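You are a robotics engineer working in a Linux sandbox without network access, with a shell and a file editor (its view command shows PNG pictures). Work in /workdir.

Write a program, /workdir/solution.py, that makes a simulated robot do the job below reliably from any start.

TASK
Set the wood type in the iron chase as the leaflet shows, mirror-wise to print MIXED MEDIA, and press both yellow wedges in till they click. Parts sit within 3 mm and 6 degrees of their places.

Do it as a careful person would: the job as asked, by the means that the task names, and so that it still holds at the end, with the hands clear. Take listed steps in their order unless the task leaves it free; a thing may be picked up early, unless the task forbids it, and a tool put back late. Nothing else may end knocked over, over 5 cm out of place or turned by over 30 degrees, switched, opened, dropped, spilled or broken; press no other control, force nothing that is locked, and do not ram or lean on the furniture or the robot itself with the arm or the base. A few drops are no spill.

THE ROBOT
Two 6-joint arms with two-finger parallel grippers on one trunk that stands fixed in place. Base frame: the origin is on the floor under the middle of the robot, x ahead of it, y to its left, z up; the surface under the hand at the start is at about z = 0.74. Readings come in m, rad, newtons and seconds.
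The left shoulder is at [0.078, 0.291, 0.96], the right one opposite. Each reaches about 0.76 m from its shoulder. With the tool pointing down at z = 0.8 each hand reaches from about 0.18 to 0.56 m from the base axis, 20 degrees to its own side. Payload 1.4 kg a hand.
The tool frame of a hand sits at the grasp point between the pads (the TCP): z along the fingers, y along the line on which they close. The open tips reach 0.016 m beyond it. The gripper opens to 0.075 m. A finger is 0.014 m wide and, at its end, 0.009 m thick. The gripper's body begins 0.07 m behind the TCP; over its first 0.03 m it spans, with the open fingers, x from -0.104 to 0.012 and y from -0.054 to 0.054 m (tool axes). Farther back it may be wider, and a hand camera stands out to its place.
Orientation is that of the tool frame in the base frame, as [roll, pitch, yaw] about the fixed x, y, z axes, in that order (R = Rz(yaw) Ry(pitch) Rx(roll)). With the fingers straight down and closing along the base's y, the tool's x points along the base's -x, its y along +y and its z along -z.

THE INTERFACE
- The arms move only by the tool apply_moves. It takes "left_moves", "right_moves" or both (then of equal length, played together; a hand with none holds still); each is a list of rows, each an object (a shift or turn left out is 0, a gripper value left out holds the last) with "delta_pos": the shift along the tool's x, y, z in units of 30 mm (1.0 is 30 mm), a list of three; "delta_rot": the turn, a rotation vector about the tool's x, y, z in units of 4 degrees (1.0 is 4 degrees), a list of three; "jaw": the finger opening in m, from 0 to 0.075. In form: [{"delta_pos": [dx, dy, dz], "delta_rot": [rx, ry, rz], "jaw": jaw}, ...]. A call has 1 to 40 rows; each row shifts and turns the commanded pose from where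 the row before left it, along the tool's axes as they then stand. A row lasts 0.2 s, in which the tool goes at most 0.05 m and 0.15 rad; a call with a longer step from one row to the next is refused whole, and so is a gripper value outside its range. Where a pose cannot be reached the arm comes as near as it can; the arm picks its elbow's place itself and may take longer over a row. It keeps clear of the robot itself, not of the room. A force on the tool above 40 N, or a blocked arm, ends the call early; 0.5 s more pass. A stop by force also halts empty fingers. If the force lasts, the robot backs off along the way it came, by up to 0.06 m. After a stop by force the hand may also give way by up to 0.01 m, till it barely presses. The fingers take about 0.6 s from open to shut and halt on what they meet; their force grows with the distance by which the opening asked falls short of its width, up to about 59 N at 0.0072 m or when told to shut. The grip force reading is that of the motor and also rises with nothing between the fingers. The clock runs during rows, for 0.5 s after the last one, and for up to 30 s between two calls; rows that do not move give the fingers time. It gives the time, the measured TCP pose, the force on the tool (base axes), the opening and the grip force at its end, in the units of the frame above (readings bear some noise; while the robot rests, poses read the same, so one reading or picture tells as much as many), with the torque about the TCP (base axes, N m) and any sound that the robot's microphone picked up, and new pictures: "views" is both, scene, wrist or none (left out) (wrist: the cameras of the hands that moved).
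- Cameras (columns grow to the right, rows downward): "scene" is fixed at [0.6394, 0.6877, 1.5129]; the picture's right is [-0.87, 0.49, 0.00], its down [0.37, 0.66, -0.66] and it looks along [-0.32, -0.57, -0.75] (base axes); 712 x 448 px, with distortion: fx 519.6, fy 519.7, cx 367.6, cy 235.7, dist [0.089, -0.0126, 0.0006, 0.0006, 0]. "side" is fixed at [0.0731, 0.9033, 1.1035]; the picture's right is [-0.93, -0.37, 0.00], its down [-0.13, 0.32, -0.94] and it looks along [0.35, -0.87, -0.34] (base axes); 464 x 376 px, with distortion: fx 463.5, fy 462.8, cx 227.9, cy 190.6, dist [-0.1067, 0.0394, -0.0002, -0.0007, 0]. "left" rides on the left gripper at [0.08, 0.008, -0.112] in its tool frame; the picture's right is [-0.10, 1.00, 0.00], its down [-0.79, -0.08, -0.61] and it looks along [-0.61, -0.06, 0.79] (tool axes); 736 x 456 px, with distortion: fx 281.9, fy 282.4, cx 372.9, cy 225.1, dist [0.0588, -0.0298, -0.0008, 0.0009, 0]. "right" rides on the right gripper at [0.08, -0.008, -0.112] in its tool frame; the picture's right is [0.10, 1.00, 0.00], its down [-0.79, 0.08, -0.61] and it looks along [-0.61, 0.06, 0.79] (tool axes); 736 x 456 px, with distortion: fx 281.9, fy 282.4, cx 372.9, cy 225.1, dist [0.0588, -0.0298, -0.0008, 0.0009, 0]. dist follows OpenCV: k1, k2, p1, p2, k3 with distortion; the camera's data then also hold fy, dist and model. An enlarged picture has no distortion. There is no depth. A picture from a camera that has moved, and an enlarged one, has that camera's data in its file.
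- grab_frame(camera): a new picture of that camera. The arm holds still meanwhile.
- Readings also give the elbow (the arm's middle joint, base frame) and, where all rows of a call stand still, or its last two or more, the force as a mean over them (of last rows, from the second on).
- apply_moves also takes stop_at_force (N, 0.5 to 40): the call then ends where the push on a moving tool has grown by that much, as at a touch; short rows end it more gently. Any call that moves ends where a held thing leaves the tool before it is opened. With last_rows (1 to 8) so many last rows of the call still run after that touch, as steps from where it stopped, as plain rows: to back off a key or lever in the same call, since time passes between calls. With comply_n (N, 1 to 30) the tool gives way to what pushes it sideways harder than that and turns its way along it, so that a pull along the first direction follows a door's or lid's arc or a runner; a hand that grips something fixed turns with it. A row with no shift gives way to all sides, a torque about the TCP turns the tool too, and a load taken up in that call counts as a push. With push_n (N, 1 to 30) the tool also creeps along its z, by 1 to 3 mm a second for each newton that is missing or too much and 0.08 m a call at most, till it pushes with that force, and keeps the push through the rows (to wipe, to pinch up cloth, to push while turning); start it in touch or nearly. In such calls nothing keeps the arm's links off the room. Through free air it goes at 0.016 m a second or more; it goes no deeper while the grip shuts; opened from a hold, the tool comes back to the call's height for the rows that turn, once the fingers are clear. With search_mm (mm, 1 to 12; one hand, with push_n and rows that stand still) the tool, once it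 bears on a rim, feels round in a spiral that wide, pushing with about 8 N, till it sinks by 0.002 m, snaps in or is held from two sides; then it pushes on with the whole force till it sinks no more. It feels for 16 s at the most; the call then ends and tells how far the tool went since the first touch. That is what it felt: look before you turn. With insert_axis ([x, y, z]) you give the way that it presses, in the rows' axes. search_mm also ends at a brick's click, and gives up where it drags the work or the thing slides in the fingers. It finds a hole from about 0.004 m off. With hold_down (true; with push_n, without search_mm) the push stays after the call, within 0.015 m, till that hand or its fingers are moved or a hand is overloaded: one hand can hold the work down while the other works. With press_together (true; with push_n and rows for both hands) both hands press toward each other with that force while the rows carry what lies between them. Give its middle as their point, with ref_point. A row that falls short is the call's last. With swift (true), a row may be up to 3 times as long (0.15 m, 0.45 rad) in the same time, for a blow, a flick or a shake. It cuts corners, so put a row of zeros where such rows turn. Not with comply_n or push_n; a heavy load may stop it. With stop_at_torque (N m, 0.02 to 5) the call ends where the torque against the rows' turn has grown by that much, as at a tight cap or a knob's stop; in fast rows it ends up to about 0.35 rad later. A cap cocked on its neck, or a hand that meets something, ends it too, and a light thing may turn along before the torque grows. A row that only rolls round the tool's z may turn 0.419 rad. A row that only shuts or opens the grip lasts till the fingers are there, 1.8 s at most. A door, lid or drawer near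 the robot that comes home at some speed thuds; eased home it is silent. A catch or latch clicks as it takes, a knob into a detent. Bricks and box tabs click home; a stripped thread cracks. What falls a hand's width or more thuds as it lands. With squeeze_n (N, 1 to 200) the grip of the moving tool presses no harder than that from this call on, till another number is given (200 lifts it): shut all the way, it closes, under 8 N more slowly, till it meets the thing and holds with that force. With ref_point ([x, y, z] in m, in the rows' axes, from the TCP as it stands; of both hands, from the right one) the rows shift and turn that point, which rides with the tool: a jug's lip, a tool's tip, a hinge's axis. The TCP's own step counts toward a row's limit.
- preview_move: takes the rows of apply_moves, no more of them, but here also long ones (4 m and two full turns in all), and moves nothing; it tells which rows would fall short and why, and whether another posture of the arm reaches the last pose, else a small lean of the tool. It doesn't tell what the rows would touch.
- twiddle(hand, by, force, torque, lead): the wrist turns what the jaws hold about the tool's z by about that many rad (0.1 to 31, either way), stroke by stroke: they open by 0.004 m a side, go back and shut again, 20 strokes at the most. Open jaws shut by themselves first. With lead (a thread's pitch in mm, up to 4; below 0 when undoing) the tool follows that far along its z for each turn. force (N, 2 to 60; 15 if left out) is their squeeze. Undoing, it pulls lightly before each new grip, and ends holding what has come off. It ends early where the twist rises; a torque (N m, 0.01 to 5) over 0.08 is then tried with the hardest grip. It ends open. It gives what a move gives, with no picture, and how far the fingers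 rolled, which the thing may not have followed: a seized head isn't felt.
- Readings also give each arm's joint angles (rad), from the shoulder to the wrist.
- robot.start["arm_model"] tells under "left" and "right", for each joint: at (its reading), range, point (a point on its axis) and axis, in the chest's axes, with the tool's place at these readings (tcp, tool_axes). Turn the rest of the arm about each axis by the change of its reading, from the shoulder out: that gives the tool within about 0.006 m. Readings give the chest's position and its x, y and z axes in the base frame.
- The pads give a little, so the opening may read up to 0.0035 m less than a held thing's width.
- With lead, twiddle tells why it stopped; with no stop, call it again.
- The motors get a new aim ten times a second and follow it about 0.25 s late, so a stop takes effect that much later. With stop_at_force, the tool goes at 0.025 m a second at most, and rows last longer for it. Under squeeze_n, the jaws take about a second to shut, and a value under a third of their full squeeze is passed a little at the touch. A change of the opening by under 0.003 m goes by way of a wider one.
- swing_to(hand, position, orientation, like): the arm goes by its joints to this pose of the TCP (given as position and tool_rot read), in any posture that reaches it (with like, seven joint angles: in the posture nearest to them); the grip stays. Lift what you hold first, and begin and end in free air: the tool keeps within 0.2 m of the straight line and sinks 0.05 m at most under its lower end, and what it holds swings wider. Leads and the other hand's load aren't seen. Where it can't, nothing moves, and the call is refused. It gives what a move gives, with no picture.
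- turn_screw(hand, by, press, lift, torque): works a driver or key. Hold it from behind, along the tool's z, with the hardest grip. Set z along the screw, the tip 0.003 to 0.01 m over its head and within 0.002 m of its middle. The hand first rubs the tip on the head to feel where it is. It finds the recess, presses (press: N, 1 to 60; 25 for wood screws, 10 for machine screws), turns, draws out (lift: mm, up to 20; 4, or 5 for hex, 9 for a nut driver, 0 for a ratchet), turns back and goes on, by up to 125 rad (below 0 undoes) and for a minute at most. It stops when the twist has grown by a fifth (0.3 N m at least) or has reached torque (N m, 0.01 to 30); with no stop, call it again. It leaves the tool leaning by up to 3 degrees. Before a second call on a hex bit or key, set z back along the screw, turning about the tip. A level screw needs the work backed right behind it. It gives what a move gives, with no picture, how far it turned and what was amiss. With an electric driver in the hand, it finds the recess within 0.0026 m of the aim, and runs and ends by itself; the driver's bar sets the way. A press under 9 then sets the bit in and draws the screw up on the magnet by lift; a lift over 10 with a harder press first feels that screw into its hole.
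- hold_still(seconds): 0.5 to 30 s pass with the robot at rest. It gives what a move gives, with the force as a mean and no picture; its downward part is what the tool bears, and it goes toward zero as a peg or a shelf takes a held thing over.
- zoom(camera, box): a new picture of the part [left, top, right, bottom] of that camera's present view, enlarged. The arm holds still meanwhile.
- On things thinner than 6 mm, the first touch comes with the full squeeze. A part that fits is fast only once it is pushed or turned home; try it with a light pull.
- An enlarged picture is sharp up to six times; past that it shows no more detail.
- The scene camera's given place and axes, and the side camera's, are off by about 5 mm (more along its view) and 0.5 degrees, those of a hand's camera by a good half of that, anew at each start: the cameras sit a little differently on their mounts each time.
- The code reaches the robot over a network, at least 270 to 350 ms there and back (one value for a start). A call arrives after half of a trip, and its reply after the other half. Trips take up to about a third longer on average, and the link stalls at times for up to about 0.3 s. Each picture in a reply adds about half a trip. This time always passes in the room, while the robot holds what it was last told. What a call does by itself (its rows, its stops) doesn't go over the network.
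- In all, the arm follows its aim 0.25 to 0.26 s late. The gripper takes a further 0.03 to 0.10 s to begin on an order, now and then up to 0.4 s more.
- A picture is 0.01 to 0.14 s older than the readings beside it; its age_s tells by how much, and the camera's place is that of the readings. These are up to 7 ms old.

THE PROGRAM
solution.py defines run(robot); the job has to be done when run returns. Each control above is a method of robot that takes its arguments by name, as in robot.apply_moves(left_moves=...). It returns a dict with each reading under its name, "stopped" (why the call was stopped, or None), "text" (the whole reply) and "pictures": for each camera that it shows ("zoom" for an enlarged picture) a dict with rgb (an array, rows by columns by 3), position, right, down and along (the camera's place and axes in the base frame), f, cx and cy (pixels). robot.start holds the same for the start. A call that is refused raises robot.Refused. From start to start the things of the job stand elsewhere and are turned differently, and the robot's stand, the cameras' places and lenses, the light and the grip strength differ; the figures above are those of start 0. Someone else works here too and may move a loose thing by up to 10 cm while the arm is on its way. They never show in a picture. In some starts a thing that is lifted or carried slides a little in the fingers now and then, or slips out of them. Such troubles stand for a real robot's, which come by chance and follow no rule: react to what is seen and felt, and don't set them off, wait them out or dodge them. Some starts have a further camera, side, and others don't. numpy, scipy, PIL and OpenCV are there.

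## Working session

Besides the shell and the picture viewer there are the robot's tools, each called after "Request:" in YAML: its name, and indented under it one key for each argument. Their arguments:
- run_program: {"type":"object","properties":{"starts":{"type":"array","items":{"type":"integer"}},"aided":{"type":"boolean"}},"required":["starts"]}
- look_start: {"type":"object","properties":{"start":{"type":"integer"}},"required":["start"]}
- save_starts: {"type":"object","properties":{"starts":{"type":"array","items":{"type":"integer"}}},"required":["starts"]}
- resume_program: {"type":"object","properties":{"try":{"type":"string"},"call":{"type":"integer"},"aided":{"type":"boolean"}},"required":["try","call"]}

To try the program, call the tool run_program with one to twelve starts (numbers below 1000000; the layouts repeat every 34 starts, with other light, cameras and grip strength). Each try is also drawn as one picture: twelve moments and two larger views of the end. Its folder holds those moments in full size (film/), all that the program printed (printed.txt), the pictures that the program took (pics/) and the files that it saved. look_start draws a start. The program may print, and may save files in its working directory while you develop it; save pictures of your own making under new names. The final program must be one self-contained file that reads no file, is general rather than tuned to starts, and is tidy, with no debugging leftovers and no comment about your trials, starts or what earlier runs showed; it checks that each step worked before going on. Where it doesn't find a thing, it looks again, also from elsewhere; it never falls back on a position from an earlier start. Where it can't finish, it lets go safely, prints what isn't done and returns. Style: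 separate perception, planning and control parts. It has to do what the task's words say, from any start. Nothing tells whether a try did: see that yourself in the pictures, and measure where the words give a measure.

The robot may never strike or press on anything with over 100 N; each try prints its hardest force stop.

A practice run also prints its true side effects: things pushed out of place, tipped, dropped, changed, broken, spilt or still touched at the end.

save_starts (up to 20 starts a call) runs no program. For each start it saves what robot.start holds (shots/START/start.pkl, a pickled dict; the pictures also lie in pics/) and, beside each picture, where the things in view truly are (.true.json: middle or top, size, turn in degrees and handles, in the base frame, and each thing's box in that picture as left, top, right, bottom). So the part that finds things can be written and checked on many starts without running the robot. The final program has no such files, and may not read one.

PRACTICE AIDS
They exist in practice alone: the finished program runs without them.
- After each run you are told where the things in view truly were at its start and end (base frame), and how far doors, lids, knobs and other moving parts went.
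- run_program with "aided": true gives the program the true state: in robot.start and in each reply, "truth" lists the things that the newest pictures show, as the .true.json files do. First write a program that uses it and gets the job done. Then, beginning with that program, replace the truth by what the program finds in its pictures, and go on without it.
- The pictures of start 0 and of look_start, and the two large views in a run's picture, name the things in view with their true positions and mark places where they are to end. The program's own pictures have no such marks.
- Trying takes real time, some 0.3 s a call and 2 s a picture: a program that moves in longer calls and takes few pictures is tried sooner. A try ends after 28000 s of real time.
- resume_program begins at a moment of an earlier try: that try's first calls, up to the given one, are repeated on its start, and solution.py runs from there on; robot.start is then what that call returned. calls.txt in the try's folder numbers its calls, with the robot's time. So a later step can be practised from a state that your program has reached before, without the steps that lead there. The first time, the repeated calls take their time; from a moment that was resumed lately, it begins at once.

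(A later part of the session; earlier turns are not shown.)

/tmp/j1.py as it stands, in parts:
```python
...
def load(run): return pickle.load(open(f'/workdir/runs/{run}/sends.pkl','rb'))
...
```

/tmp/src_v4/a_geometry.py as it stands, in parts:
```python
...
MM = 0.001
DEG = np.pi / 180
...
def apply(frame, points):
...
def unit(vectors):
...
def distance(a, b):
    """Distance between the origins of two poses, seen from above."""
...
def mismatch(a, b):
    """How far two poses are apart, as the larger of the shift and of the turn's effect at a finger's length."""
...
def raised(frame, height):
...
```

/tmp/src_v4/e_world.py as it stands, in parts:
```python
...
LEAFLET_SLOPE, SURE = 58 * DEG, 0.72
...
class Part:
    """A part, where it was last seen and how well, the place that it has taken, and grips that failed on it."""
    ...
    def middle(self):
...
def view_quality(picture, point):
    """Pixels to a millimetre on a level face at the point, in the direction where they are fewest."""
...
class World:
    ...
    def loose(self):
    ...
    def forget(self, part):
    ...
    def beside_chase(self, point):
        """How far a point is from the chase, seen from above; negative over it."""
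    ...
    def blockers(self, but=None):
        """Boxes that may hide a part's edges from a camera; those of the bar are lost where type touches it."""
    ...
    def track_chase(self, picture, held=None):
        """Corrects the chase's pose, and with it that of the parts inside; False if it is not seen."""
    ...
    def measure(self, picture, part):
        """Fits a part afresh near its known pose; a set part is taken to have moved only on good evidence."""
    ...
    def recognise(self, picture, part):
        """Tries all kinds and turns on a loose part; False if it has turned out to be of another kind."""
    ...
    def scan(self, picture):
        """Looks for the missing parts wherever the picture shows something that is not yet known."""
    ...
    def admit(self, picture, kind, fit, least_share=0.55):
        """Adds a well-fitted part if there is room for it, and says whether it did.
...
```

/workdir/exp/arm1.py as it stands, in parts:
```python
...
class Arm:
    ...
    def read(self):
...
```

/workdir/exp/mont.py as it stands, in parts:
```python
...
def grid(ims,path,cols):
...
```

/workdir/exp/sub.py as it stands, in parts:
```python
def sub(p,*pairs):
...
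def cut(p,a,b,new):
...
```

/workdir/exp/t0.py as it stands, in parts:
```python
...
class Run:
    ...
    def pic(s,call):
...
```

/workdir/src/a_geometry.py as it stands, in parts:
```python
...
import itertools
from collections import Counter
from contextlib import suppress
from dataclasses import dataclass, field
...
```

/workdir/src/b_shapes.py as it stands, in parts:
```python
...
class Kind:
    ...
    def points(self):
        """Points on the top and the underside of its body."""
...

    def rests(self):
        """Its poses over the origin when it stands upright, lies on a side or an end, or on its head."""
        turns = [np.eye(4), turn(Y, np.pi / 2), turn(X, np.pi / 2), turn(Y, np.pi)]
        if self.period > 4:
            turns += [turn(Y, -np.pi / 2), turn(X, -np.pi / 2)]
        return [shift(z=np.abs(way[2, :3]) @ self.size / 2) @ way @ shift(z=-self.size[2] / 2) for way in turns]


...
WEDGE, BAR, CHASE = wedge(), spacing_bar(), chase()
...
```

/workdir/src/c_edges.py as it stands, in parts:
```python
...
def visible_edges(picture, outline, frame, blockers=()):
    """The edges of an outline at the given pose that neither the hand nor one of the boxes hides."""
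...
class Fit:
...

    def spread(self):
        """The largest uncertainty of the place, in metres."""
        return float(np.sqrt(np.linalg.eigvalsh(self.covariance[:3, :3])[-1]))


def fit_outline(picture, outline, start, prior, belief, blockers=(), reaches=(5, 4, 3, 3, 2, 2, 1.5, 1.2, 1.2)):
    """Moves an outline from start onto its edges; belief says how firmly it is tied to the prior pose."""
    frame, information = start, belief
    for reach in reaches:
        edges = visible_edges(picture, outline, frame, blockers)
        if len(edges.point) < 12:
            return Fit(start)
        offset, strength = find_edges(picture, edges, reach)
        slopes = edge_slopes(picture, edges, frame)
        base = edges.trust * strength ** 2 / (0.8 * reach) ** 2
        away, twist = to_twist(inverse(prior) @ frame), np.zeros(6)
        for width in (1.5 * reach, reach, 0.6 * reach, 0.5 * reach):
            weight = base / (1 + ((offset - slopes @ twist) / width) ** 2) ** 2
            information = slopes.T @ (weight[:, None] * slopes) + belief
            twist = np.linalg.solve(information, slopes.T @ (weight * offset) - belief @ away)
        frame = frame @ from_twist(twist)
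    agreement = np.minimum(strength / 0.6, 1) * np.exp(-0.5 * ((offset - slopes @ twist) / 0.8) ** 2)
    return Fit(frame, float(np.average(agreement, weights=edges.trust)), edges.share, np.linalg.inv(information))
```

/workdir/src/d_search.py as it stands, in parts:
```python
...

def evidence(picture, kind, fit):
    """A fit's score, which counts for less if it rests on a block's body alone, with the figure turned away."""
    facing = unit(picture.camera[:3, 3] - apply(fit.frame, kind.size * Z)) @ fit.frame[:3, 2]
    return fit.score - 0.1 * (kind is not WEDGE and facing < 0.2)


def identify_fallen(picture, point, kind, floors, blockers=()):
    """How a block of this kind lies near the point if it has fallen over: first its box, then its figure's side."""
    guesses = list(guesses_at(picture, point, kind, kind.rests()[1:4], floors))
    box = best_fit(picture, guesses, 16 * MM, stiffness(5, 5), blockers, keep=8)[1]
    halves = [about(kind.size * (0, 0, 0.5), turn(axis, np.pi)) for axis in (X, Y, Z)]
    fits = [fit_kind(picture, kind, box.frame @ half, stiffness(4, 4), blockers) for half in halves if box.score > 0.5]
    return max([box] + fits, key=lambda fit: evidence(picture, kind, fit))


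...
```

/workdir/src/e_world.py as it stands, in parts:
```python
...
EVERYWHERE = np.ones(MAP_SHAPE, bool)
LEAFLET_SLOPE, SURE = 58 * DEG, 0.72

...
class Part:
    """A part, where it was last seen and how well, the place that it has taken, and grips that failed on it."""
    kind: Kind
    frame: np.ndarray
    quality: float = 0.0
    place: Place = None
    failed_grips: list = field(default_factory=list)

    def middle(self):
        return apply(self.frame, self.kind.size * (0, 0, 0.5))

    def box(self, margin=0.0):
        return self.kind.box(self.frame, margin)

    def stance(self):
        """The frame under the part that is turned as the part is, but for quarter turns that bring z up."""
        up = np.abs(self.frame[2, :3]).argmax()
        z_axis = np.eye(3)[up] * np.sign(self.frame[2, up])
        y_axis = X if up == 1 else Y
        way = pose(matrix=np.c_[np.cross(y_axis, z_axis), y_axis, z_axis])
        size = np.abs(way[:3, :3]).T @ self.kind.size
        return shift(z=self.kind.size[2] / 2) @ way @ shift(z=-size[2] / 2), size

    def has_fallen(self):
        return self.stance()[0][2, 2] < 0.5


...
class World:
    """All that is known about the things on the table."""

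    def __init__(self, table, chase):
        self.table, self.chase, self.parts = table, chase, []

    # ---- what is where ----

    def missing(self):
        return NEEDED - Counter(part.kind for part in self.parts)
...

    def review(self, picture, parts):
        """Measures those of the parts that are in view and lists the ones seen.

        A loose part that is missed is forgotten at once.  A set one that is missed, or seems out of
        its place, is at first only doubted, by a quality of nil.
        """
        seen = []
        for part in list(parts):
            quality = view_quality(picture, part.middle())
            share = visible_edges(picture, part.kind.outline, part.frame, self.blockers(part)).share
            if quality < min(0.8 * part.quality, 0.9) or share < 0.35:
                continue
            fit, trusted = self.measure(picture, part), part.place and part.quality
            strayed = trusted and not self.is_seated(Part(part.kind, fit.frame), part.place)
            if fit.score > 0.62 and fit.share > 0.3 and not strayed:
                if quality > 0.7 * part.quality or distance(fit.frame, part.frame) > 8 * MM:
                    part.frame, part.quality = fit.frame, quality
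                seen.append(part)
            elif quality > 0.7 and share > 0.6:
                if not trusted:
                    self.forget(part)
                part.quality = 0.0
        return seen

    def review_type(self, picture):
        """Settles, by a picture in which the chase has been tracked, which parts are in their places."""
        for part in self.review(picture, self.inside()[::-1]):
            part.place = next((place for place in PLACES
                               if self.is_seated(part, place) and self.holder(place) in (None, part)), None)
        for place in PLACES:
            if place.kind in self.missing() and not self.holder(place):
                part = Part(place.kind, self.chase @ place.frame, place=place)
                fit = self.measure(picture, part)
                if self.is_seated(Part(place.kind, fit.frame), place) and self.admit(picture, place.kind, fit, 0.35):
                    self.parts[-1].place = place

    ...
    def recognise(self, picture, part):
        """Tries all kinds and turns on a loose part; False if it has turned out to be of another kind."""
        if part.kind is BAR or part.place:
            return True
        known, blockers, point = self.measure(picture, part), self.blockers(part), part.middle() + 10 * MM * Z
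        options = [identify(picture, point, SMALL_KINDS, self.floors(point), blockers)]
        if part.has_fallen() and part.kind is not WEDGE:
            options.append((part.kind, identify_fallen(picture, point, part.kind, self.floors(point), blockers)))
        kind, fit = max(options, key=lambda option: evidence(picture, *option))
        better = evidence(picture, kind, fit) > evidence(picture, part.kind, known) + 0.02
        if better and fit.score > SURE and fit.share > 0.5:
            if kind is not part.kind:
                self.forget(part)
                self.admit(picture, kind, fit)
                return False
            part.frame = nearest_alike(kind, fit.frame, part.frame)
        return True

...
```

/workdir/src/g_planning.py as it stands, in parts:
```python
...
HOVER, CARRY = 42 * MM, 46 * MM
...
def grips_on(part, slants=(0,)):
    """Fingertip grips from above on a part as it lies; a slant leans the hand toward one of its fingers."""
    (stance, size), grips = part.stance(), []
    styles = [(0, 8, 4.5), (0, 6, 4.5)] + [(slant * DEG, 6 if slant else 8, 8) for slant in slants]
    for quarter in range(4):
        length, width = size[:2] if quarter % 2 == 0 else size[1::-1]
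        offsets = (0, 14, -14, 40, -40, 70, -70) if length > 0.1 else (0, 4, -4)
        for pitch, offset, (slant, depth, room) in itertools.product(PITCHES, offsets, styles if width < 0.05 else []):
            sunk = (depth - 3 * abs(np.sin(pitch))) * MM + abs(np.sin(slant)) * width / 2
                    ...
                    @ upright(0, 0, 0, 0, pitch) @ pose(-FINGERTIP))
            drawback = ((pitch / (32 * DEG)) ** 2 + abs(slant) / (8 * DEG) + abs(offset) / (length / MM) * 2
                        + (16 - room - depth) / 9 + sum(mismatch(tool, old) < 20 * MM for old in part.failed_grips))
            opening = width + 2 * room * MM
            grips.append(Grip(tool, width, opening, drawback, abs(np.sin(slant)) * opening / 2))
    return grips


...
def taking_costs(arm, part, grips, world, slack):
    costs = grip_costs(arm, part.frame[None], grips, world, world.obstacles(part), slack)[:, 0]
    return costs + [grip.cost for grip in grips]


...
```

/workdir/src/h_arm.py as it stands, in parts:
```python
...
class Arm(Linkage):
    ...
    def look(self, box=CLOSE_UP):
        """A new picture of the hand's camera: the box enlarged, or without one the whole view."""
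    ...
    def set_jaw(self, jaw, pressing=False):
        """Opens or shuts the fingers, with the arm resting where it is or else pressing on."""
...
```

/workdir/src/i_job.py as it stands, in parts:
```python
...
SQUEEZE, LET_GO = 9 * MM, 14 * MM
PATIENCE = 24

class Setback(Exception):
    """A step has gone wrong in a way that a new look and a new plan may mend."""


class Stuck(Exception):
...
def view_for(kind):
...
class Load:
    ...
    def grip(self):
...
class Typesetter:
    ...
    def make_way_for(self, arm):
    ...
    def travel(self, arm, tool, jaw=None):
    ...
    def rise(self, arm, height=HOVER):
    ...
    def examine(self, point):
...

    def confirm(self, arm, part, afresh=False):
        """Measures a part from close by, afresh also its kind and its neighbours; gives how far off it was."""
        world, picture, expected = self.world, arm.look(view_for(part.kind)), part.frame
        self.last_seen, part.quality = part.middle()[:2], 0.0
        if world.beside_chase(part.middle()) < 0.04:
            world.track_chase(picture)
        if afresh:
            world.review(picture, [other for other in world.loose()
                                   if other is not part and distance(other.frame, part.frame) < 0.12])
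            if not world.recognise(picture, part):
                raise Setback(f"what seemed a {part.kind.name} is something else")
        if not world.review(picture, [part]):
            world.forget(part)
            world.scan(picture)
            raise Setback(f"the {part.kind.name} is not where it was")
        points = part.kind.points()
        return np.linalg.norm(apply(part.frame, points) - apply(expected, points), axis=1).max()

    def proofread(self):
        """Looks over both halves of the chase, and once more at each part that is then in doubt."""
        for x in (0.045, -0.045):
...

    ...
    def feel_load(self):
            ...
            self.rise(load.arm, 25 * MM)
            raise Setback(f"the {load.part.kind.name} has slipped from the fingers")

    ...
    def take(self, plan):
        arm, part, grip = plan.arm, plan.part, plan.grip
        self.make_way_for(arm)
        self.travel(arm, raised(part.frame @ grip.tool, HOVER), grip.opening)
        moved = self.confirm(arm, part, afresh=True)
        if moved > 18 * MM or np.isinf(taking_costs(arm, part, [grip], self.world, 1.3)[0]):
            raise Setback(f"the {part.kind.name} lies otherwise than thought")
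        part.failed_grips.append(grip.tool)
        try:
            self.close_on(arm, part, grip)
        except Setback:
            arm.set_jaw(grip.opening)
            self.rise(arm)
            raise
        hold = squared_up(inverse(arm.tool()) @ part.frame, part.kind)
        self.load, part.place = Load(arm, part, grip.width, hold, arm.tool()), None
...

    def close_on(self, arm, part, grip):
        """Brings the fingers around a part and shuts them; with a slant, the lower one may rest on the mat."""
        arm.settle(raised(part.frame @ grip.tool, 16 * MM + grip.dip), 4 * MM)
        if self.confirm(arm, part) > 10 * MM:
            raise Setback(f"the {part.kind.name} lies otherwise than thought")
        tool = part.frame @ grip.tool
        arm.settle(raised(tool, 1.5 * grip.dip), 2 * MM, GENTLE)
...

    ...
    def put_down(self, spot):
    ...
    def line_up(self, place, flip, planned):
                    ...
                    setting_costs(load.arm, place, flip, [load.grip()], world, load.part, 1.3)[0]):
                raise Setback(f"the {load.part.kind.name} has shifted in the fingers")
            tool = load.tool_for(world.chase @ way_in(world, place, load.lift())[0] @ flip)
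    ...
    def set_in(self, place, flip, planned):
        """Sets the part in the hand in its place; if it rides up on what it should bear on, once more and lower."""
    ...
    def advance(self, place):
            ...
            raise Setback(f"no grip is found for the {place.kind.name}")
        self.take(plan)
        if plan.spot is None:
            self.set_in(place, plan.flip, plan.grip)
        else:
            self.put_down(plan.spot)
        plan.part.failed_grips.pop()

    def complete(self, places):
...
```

```bash
cd /workdir; export OMP_NUM_THREADS=1 OPENBLAS_NUM_THREADS=1; cat > /tmp/e2.py <<'E'
exec(open('/workdir/exp/sub.py').read())
sub('a_geometry.py','from collections import Counter\n','from collections import Counter, defaultdict\n')
sub('b_shapes.py','''    def rests(self):''','''    def apart(self, frame, other):
        """How far its points are apart, at the most, between two poses."""
        return np.linalg.norm(apply(frame, self.points()) - apply(other, self.points()), axis=1).max()

    def rests(self):''')
cut('d_search.py','def evidence(','def identify_fallen','''def shows_figure(picture, kind, frame):
    """Whether a block's figure faces the camera; a wedge needs none to be told apart."""
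    return kind is WEDGE or unit(picture.camera[:3, 3] - apply(frame, kind.size * Z)) @ frame[:3, 2] > 0.2


def evidence(picture, kind, fit):
    """A fit's score, which counts for less if it rests on a block's body alone."""
    return fit.score - 0.1 * (not shows_figure(picture, kind, fit.frame))


''')
sub('e_world.py','''how well, the place that it has taken, and grips that failed on it."""''','''how well, and the place that it has taken."""''',
'''    failed_grips: list = field(default_factory=list)
''','',
'''    """All that is known about the things on the table."""''','''    """All that is known about the things on the table, and for each kind the grips that have failed on it."""''',
'''        self.table, self.chase, self.parts = table, chase, []
''','''        self.table, self.chase, self.parts, self.failed_grips = table, chase, [], defaultdict(list)
''',
'''    def review(self, picture, parts):''','''    def share_in_view(self, picture, part):
        return visible_edges(picture, part.kind.outline, part.frame, self.blockers(part)).share

    def review(self, picture, parts):''',
'''            quality = view_quality(picture, part.middle())
            share = visible_edges(picture, part.kind.outline, part.frame, self.blockers(part)).share
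            if quality < min(0.8 * part.quality, 0.9) or share < 0.35:''','''            quality, share = view_quality(picture, part.middle()), self.share_in_view(picture, part)
            if quality < min(0.8 * part.quality, 0.9) or share < IN_VIEW:''',
'if fit.score > 0.62 and fit.share > 0.3 and not strayed:','if fit.is_fair() and not strayed:',
'LEAFLET_SLOPE, SURE = 58 * DEG, 0.72','LEAFLET_SLOPE, SURE, IN_VIEW = 58 * DEG, 0.72, 0.35',
'Part(place.kind, fit.frame), place) and self.admit(picture, place.kind, fit, 0.35)','Part(place.kind, fit.frame), place) and self.admit(picture, place.kind, fit, IN_VIEW)',
'''        better = evidence(picture, kind, fit) > evidence(picture, part.kind, known) + 0.02
        if better and fit.score > SURE and fit.share > 0.5:''','''        gain = evidence(picture, kind, fit) - evidence(picture, part.kind, known)
        if gain > (0.02 if shows_figure(picture, kind, fit.frame) else 0.15) and fit.score > SURE and fit.share > 0.5:''')
cut('c_edges.py','    def spread(self):','def fit_outline','''    def is_fair(self):
        """Whether it is good enough for a thing that was expected about there."""
        return self.score > 0.62 and self.share > 0.3


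''')
sub('g_planning.py','''            drawback = ((pitch / (32 * DEG)) ** 2 + abs(slant) / (8 * DEG) + abs(offset) / (length / MM) * 2
                        + (16 - room - depth) / 9 + sum(mismatch(tool, old) < 20 * MM for old in part.failed_grips))
''','''            drawback = ((pitch / (32 * DEG)) ** 2 + abs(slant) / (8 * DEG) + abs(offset) / (length / MM) * 2
                        + (16 - room - depth) / 9)
''','''    return costs + [grip.cost for grip in grips]
''','''    failed = world.failed_grips[part.kind]
    return costs + [grip.cost + sum(mismatch(grip.tool, tool) < 20 * MM for tool in failed) for grip in grips]
''')
cut('i_job.py','    def confirm(','    def proofread','''    def confirm(self, arm, part, afresh=False):
        """Measures a part from close by, if it is in view; afresh, also its neighbours and its kind."""
        world, picture = self.world, arm.look(view_for(part.kind))
        self.last_seen, part.quality = part.middle()[:2], 0.0
        if world.beside_chase(part.middle()) < 0.04:
            world.track_chase(picture)
        if afresh:
            world.review_around(picture, part)
            if not world.recognise(picture, part):
                raise Setback(f"what seemed a {part.kind.name} is something else")
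        if world.share_in_view(picture, part) > IN_VIEW and not world.review(picture, [part]):
            world.forget(part)
            world.scan(picture)
            raise Setback(f"the {part.kind.name} is not where it was")

''')
sub('e_world.py','''    def review_type(self, picture):''','''    def review_around(self, picture, part):
        """Measures a part's loose neighbours even if they were once seen better, so that their distances are right."""
        neighbours = [other for other in self.loose() if other is not part and distance(other.frame, part.frame) < 0.12]
        for other in neighbours:
            other.quality = min(other.quality, 0.7)
        self.review(picture, neighbours)

    def review_type(self, picture):''')
sub('i_job.py','''        arm, part, grip = plan.arm, plan.part, plan.grip
        self.make_way_for(arm)
        self.travel(arm, raised(part.frame @ grip.tool, HOVER), grip.opening)
        moved = self.confirm(arm, part, afresh=True)
        if moved > 18 * MM or np.isinf(taking_costs(arm, part, [grip], self.world, 1.3)[0]):
            raise Setback(f"the {part.kind.name} lies otherwise than thought")
        part.failed_grips.append(grip.tool)
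        try:
            self.close_on(arm, part, grip)
        except Setback:
            arm.set_jaw(grip.opening)
            self.rise(arm)
            raise
''','''        arm, part, grip, expected = plan.arm, plan.part, plan.grip, plan.part.frame
        self.make_way_for(arm)
        self.travel(arm, raised(part.frame @ grip.tool, HOVER), grip.opening)
        self.confirm(arm, part, afresh=True)
        if part.kind.apart(part.frame, expected) > 18 * MM or np.isinf(taking_costs(arm, part, [grip], self.world, 1.3)[0]):
            raise Setback(f"the {part.kind.name} lies otherwise than thought")
        try:
            self.close_on(arm, part, grip)
        except Setback:
            arm.set_jaw(grip.opening)
            self.rise(arm)
            part.quality = 0.0
            self.examine(part.middle())
            raise
''','''        if self.confirm(arm, part) > 10 * MM:
            raise Setback(f"the {part.kind.name} lies otherwise than thought")
''','''        fit = self.world.measure(arm.look(view_for(part.kind)), part)
        if part.kind.apart(fit.frame, part.frame) > 10 * MM if fit.is_fair() else fit.score < 0.4 and fit.share > 0.6:
            raise Setback(f"the {part.kind.name} lies otherwise than thought")
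        if fit.is_fair():
            part.frame = fit.frame
''','''        self.take(plan)
        if plan.spot is None:
            self.set_in(place, plan.flip, plan.grip)
        else:
            self.put_down(plan.spot)
        plan.part.failed_grips.pop()
''','''        failed = world.failed_grips[plan.part.kind]
        failed.append(plan.grip.tool)
        self.take(plan)
        if plan.spot is None:
            self.set_in(place, plan.flip, plan.grip)
            failed.clear()
        else:
            self.put_down(plan.spot)
            failed.pop()
''','PATIENCE = 24','PATIENCE = 30')
E
python3 /tmp/e2.py; grep -n "spread()" src/*.py exp/dev.py; grep -n "field" src/*.py | head
```

```text
src/a_geometry.py:10:from dataclasses import dataclass, field
src/c_edges.py:189:    covariance: np.ndarray = field(default_factory=lambda: np.eye(6))
```

```bash
cd /workdir; export OMP_NUM_THREADS=1 OPENBLAS_NUM_THREADS=1; cat > /tmp/e3.py <<'E'
exec(open('/workdir/exp/sub.py').read())
sub('i_job.py','''a new plan may mend."""

''','''a new plan may mend; blame is the grip's share in it."""
    blame = 1.0


class Surprise(Setback):
    """A part is not where or what it was thought to be, which says little against the grip."""
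    blame = 0.3

''','raise Setback(f"what seemed','raise Surprise(f"what seemed','raise Setback(f"the {part.kind.name} is not where','raise Surprise(f"the {part.kind.name} is not where',
'raise Setback(f"the {load.part.kind.name} has slipped','raise Surprise(f"the {load.part.kind.name} has slipped',
'raise Setback(f"the {load.part.kind.name} has shifted','raise Surprise(f"the {load.part.kind.name} has shifted',
'''        if part.kind.apart(part.frame, expected) > 18 * MM or np.isinf(taking_costs(arm, part, [grip], self.world, 1.3)[0]):
            raise Setback(''','''        moved = part.kind.apart(part.frame, expected)
        if moved > 18 * MM or np.isinf(taking_costs(arm, part, [grip], self.world, 1.3)[0]):
            raise Surprise(''',
'''        if part.kind.apart(fit.frame, part.frame) > 10 * MM if fit.is_fair() else fit.score < 0.4 and fit.share > 0.6:
            raise Setback(f"the {part.kind.name} lies otherwise than thought")
        if fit.is_fair():
            part.frame = fit.frame
''','''        expected, part.frame = part.frame, fit.frame if fit.is_fair() else part.frame
        if part.kind.apart(part.frame, expected) > 10 * MM or (fit.score < 0.4 and fit.share > 0.6):
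            raise Surprise(f"the {part.kind.name} lies otherwise than thought")
''','''        failed = world.failed_grips[plan.part.kind]
        failed.append(plan.grip.tool)
        self.take(plan)
        if plan.spot is None:
            self.set_in(place, plan.flip, plan.grip)
            failed.clear()
        else:
            self.put_down(plan.spot)
            failed.pop()
''','''        try:
            self.take(plan)
            if plan.spot is not None:
                return self.put_down(plan.spot)
            self.set_in(place, plan.flip, plan.grip)
        except Setback as setback:
            world.failed_grips[plan.part.kind].append((plan.grip.tool, setback.blame))
            raise
        world.failed_grips[place.kind].clear()
''')
sub('g_planning.py','''    failed = world.failed_grips[part.kind]
    return costs + [grip.cost + sum(mismatch(grip.tool, tool) < 20 * MM for tool in failed) for grip in grips]
''','''    for tool, blame in world.failed_grips[part.kind]:
        costs += [blame * (mismatch(grip.tool, tool) < 20 * MM) for grip in grips]
    return costs + [grip.cost for grip in grips]
''')
E
python3 /tmp/e3.py; python3 exp/dry.py 0 17 2>&1 | tail -8; python3 build.py exp/dev.py; python3 exp/replay.py 012_start0 60 2>&1 | tail -5; grep -c Traceback /tmp/log.txt
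cat > /tmp/a1.py <<'E'
exec(open('/workdir/exp/t0.py').read())
R=Run('020_start8');ims=[]
for c in (370,372,376,378,284,301):
    p=R.pic(c);im=np.clip(255*(p.rgb/255)**.8,0,255);im[p.hidden>0]*=(1,.7,.7);ims.append(cv2.resize(im.astype(np.uint8),(490,303)))
grid(ims,'/workdir/pics/a.png',3)
E
rm -f pics/a.png; python3 /tmp/a1.py
```

```text
  File "<string>", line 445, in work
  File "<string>", line 421, in complete
  File "<string>", line 403, in advance
  File "<string>", line 217, in take
  File "<string>", line 179, in confirm
  File "<string>", line 191, in share_in_view
  File "<string>", line 108, in visible_edges
AttributeError: 'int' object has no attribute 'camera'
2358 lines
Setback: the letter X does not go in.
Setback: the letter X is not where it was.
limit reached, cpu 144
0
```

```bash
cd /workdir; cat exp/dry.py
```

```text
# dry run of the control flow: ideal kinematics, perception stubbed by the believed state
exec(open('/workdir/exp/t_plan.py').read().split("if __name__")[0])
class Dry:
    Refused=RuntimeError
    def __init__(s,st):
        s.start=start(st);s.state=dict(s.start);s.rows=0;s.calls=0;s.pics=0
        s.T={d:pose(s.start[d+'_position'],Rotation.from_euler('xyz',s.start[d+'_tool_rot']).as_matrix()) for d in SIDES}
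    def apply_moves(s,**k):
        s.calls+=1;s.state['text']='';s.state['heard']='snap' if s.state.get('left_finger_gap')==0 or s.state.get('right_finger_gap')==0 else None
        for d in SIDES:
            for r in k.get(d+'_moves',[]):
                s.rows+=1;s.T[d]=s.T[d]@from_twist(np.r_[np.array(r['delta_pos'])*.03,np.array(r['delta_rot'])*4*DEG])
                if 'jaw' in r:
                    j=r['jaw'];s.state[d+'_finger_gap']=j+.008 if 0<j<s.state[d+'_finger_gap'] and len(k[d+'_moves'])==3 else j
            s.state[d+'_position']=s.T[d][:3,3];s.state[d+'_tool_rot']=Rotation.from_matrix(s.T[d][:3,:3]).as_euler('xyz')
        return dict(s.state)
def _look(a,box=None): a.robot.pics+=1;return 1
Arm.look=_look
World.review=lambda w,p,parts:list(parts);World.scan=lambda w,p:None;World.track_chase=lambda w,p,h=None:True
World.recognise=lambda w,p,q:True;World.is_seated=lambda w,*p:True;World.review_type=lambda w,p:None;World.observe=lambda w,p:None
def fit_held(p,k,tool,hold,b): return Fit(tool@hold,1,1)
for st in map(int,sys.argv[1:]):
    R=Dry(st);t=time.time()
    def sv(s):
        s.world=true_world(st)
        for a in s.arms: a.follow([survey_pose(a.side,0)])
        for p in lookouts(s.world.table,s.last_seen):
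            if s.look_at(p) is None: print('no view',p*1e3)
    Typesetter.survey=sv;run(R);print(st,'rows',R.rows,'calls',R.calls,'pics',R.pics,'cpu %.0f'%(time.time()-t))
```

View /workdir/pics/a.png

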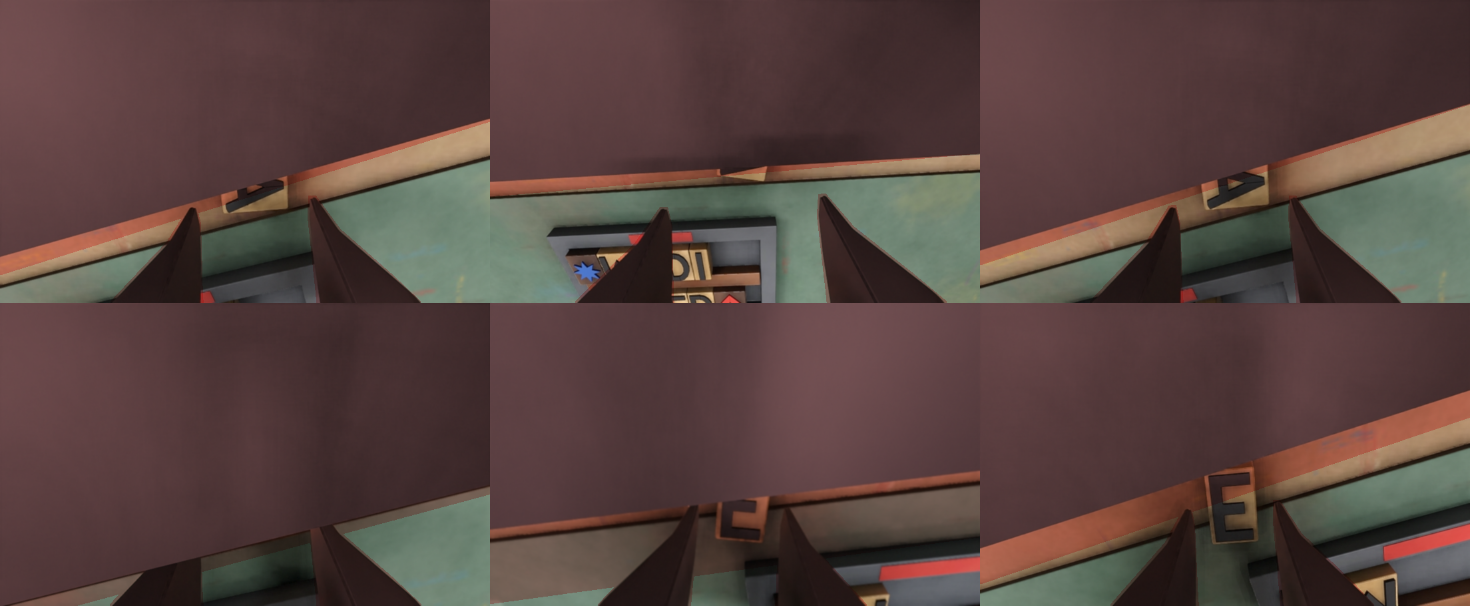

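```bash
cd /workdir; ls; wc -l src/*; cat exp/dry.py; ls runs | tail -30
```

```text
build.py
exp
pics
runs
shots
solution.py
src
start0
truth.py
   113 src/a_geometry.py
   280 src/b_shapes.py
   213 src/c_edges.py
   244 src/d_search.py
   300 src/e_world.py
    92 src/f_kinematics.py
    32 src/g_calibration.py
   363 src/g_planning.py
   149 src/h_arm.py
   455 src/i_job.py
  2241 total
# dry run of the control flow: ideal kinematics, perception stubbed by the believed state
exec(open('/workdir/exp/t_plan.py').read().split("if __name__")[0])
class Dry:
    Refused=RuntimeError
    def __init__(s,st):
        s.start=start(st);s.state=dict(s.start);s.rows=0;s.calls=0;s.pics=0
        s.T={d:pose(s.start[d+'_position'],Rotation.from_euler('xyz',s.start[d+'_tool_rot']).as_matrix()) for d in SIDES}
    def apply_moves(s,**k):
        s.calls+=1;s.state['text']='';s.state['heard']='snap' if s.state.get('left_finger_gap')==0 or s.state.get('right_finger_gap')==0 else None
        for d in SIDES:
            for r in k.get(d+'_moves',[]):
                s.rows+=1;s.T[d]=s.T[d]@from_twist(np.r_[np.array(r['delta_pos'])*.03,np.array(r['delta_rot'])*4*DEG])
                if 'jaw' in r:
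                    j=r['jaw'];s.state[d+'_finger_gap']=j+.008 if 0<j<s.state[d+'_finger_gap'] and len(k[d+'_moves'])==3 else j
            s.state[d+'_position']=s.T[d][:3,3];s.state[d+'_tool_rot']=Rotation.from_matrix(s.T[d][:3,:3]).as_euler('xyz')
        return dict(s.state)
def _look(a,box=None): a.robot.pics+=1;return 1
Arm.look=_look
World.review=lambda w,p,parts:list(parts);World.scan=lambda w,p:None;World.track_chase=lambda w,p,h=None:True
World.recognise=lambda w,p,q:True;World.is_seated=lambda w,*p:True;World.review_type=lambda w,p:None;World.observe=lambda w,p:None
def fit_held(p,k,tool,hold,b): return Fit(tool@hold,1,1)
for st in map(int,sys.argv[1:]):
    R=Dry(st);t=time.time()
    def sv(s):
        s.world=true_world(st)
        for a in s.arms: a.follow([survey_pose(a.side,0)])
        for p in lookouts(s.world.table,s.last_seen):
            if s.look_at(p) is None: print('no view',p*1e3)
    Typesetter.survey=sv;run(R);print(st,'rows',R.rows,'calls',R.calls,'pics',R.pics,'cpu %.0f'%(time.time()-t))
013_start9
014_start0
014_start3
014_start9
015_start9
016_start9
017_start0
017_start10
017_start16
017_start17
017_start18
017_start4
017_start5
018_start10
018_start16
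018_start17
018_start18
019_start1
019_start10
019_start16
019_start17
019_start19
019_start6
020_start2
020_start7
020_start8
021_start7
022_start7
023_start7
024_start7
```

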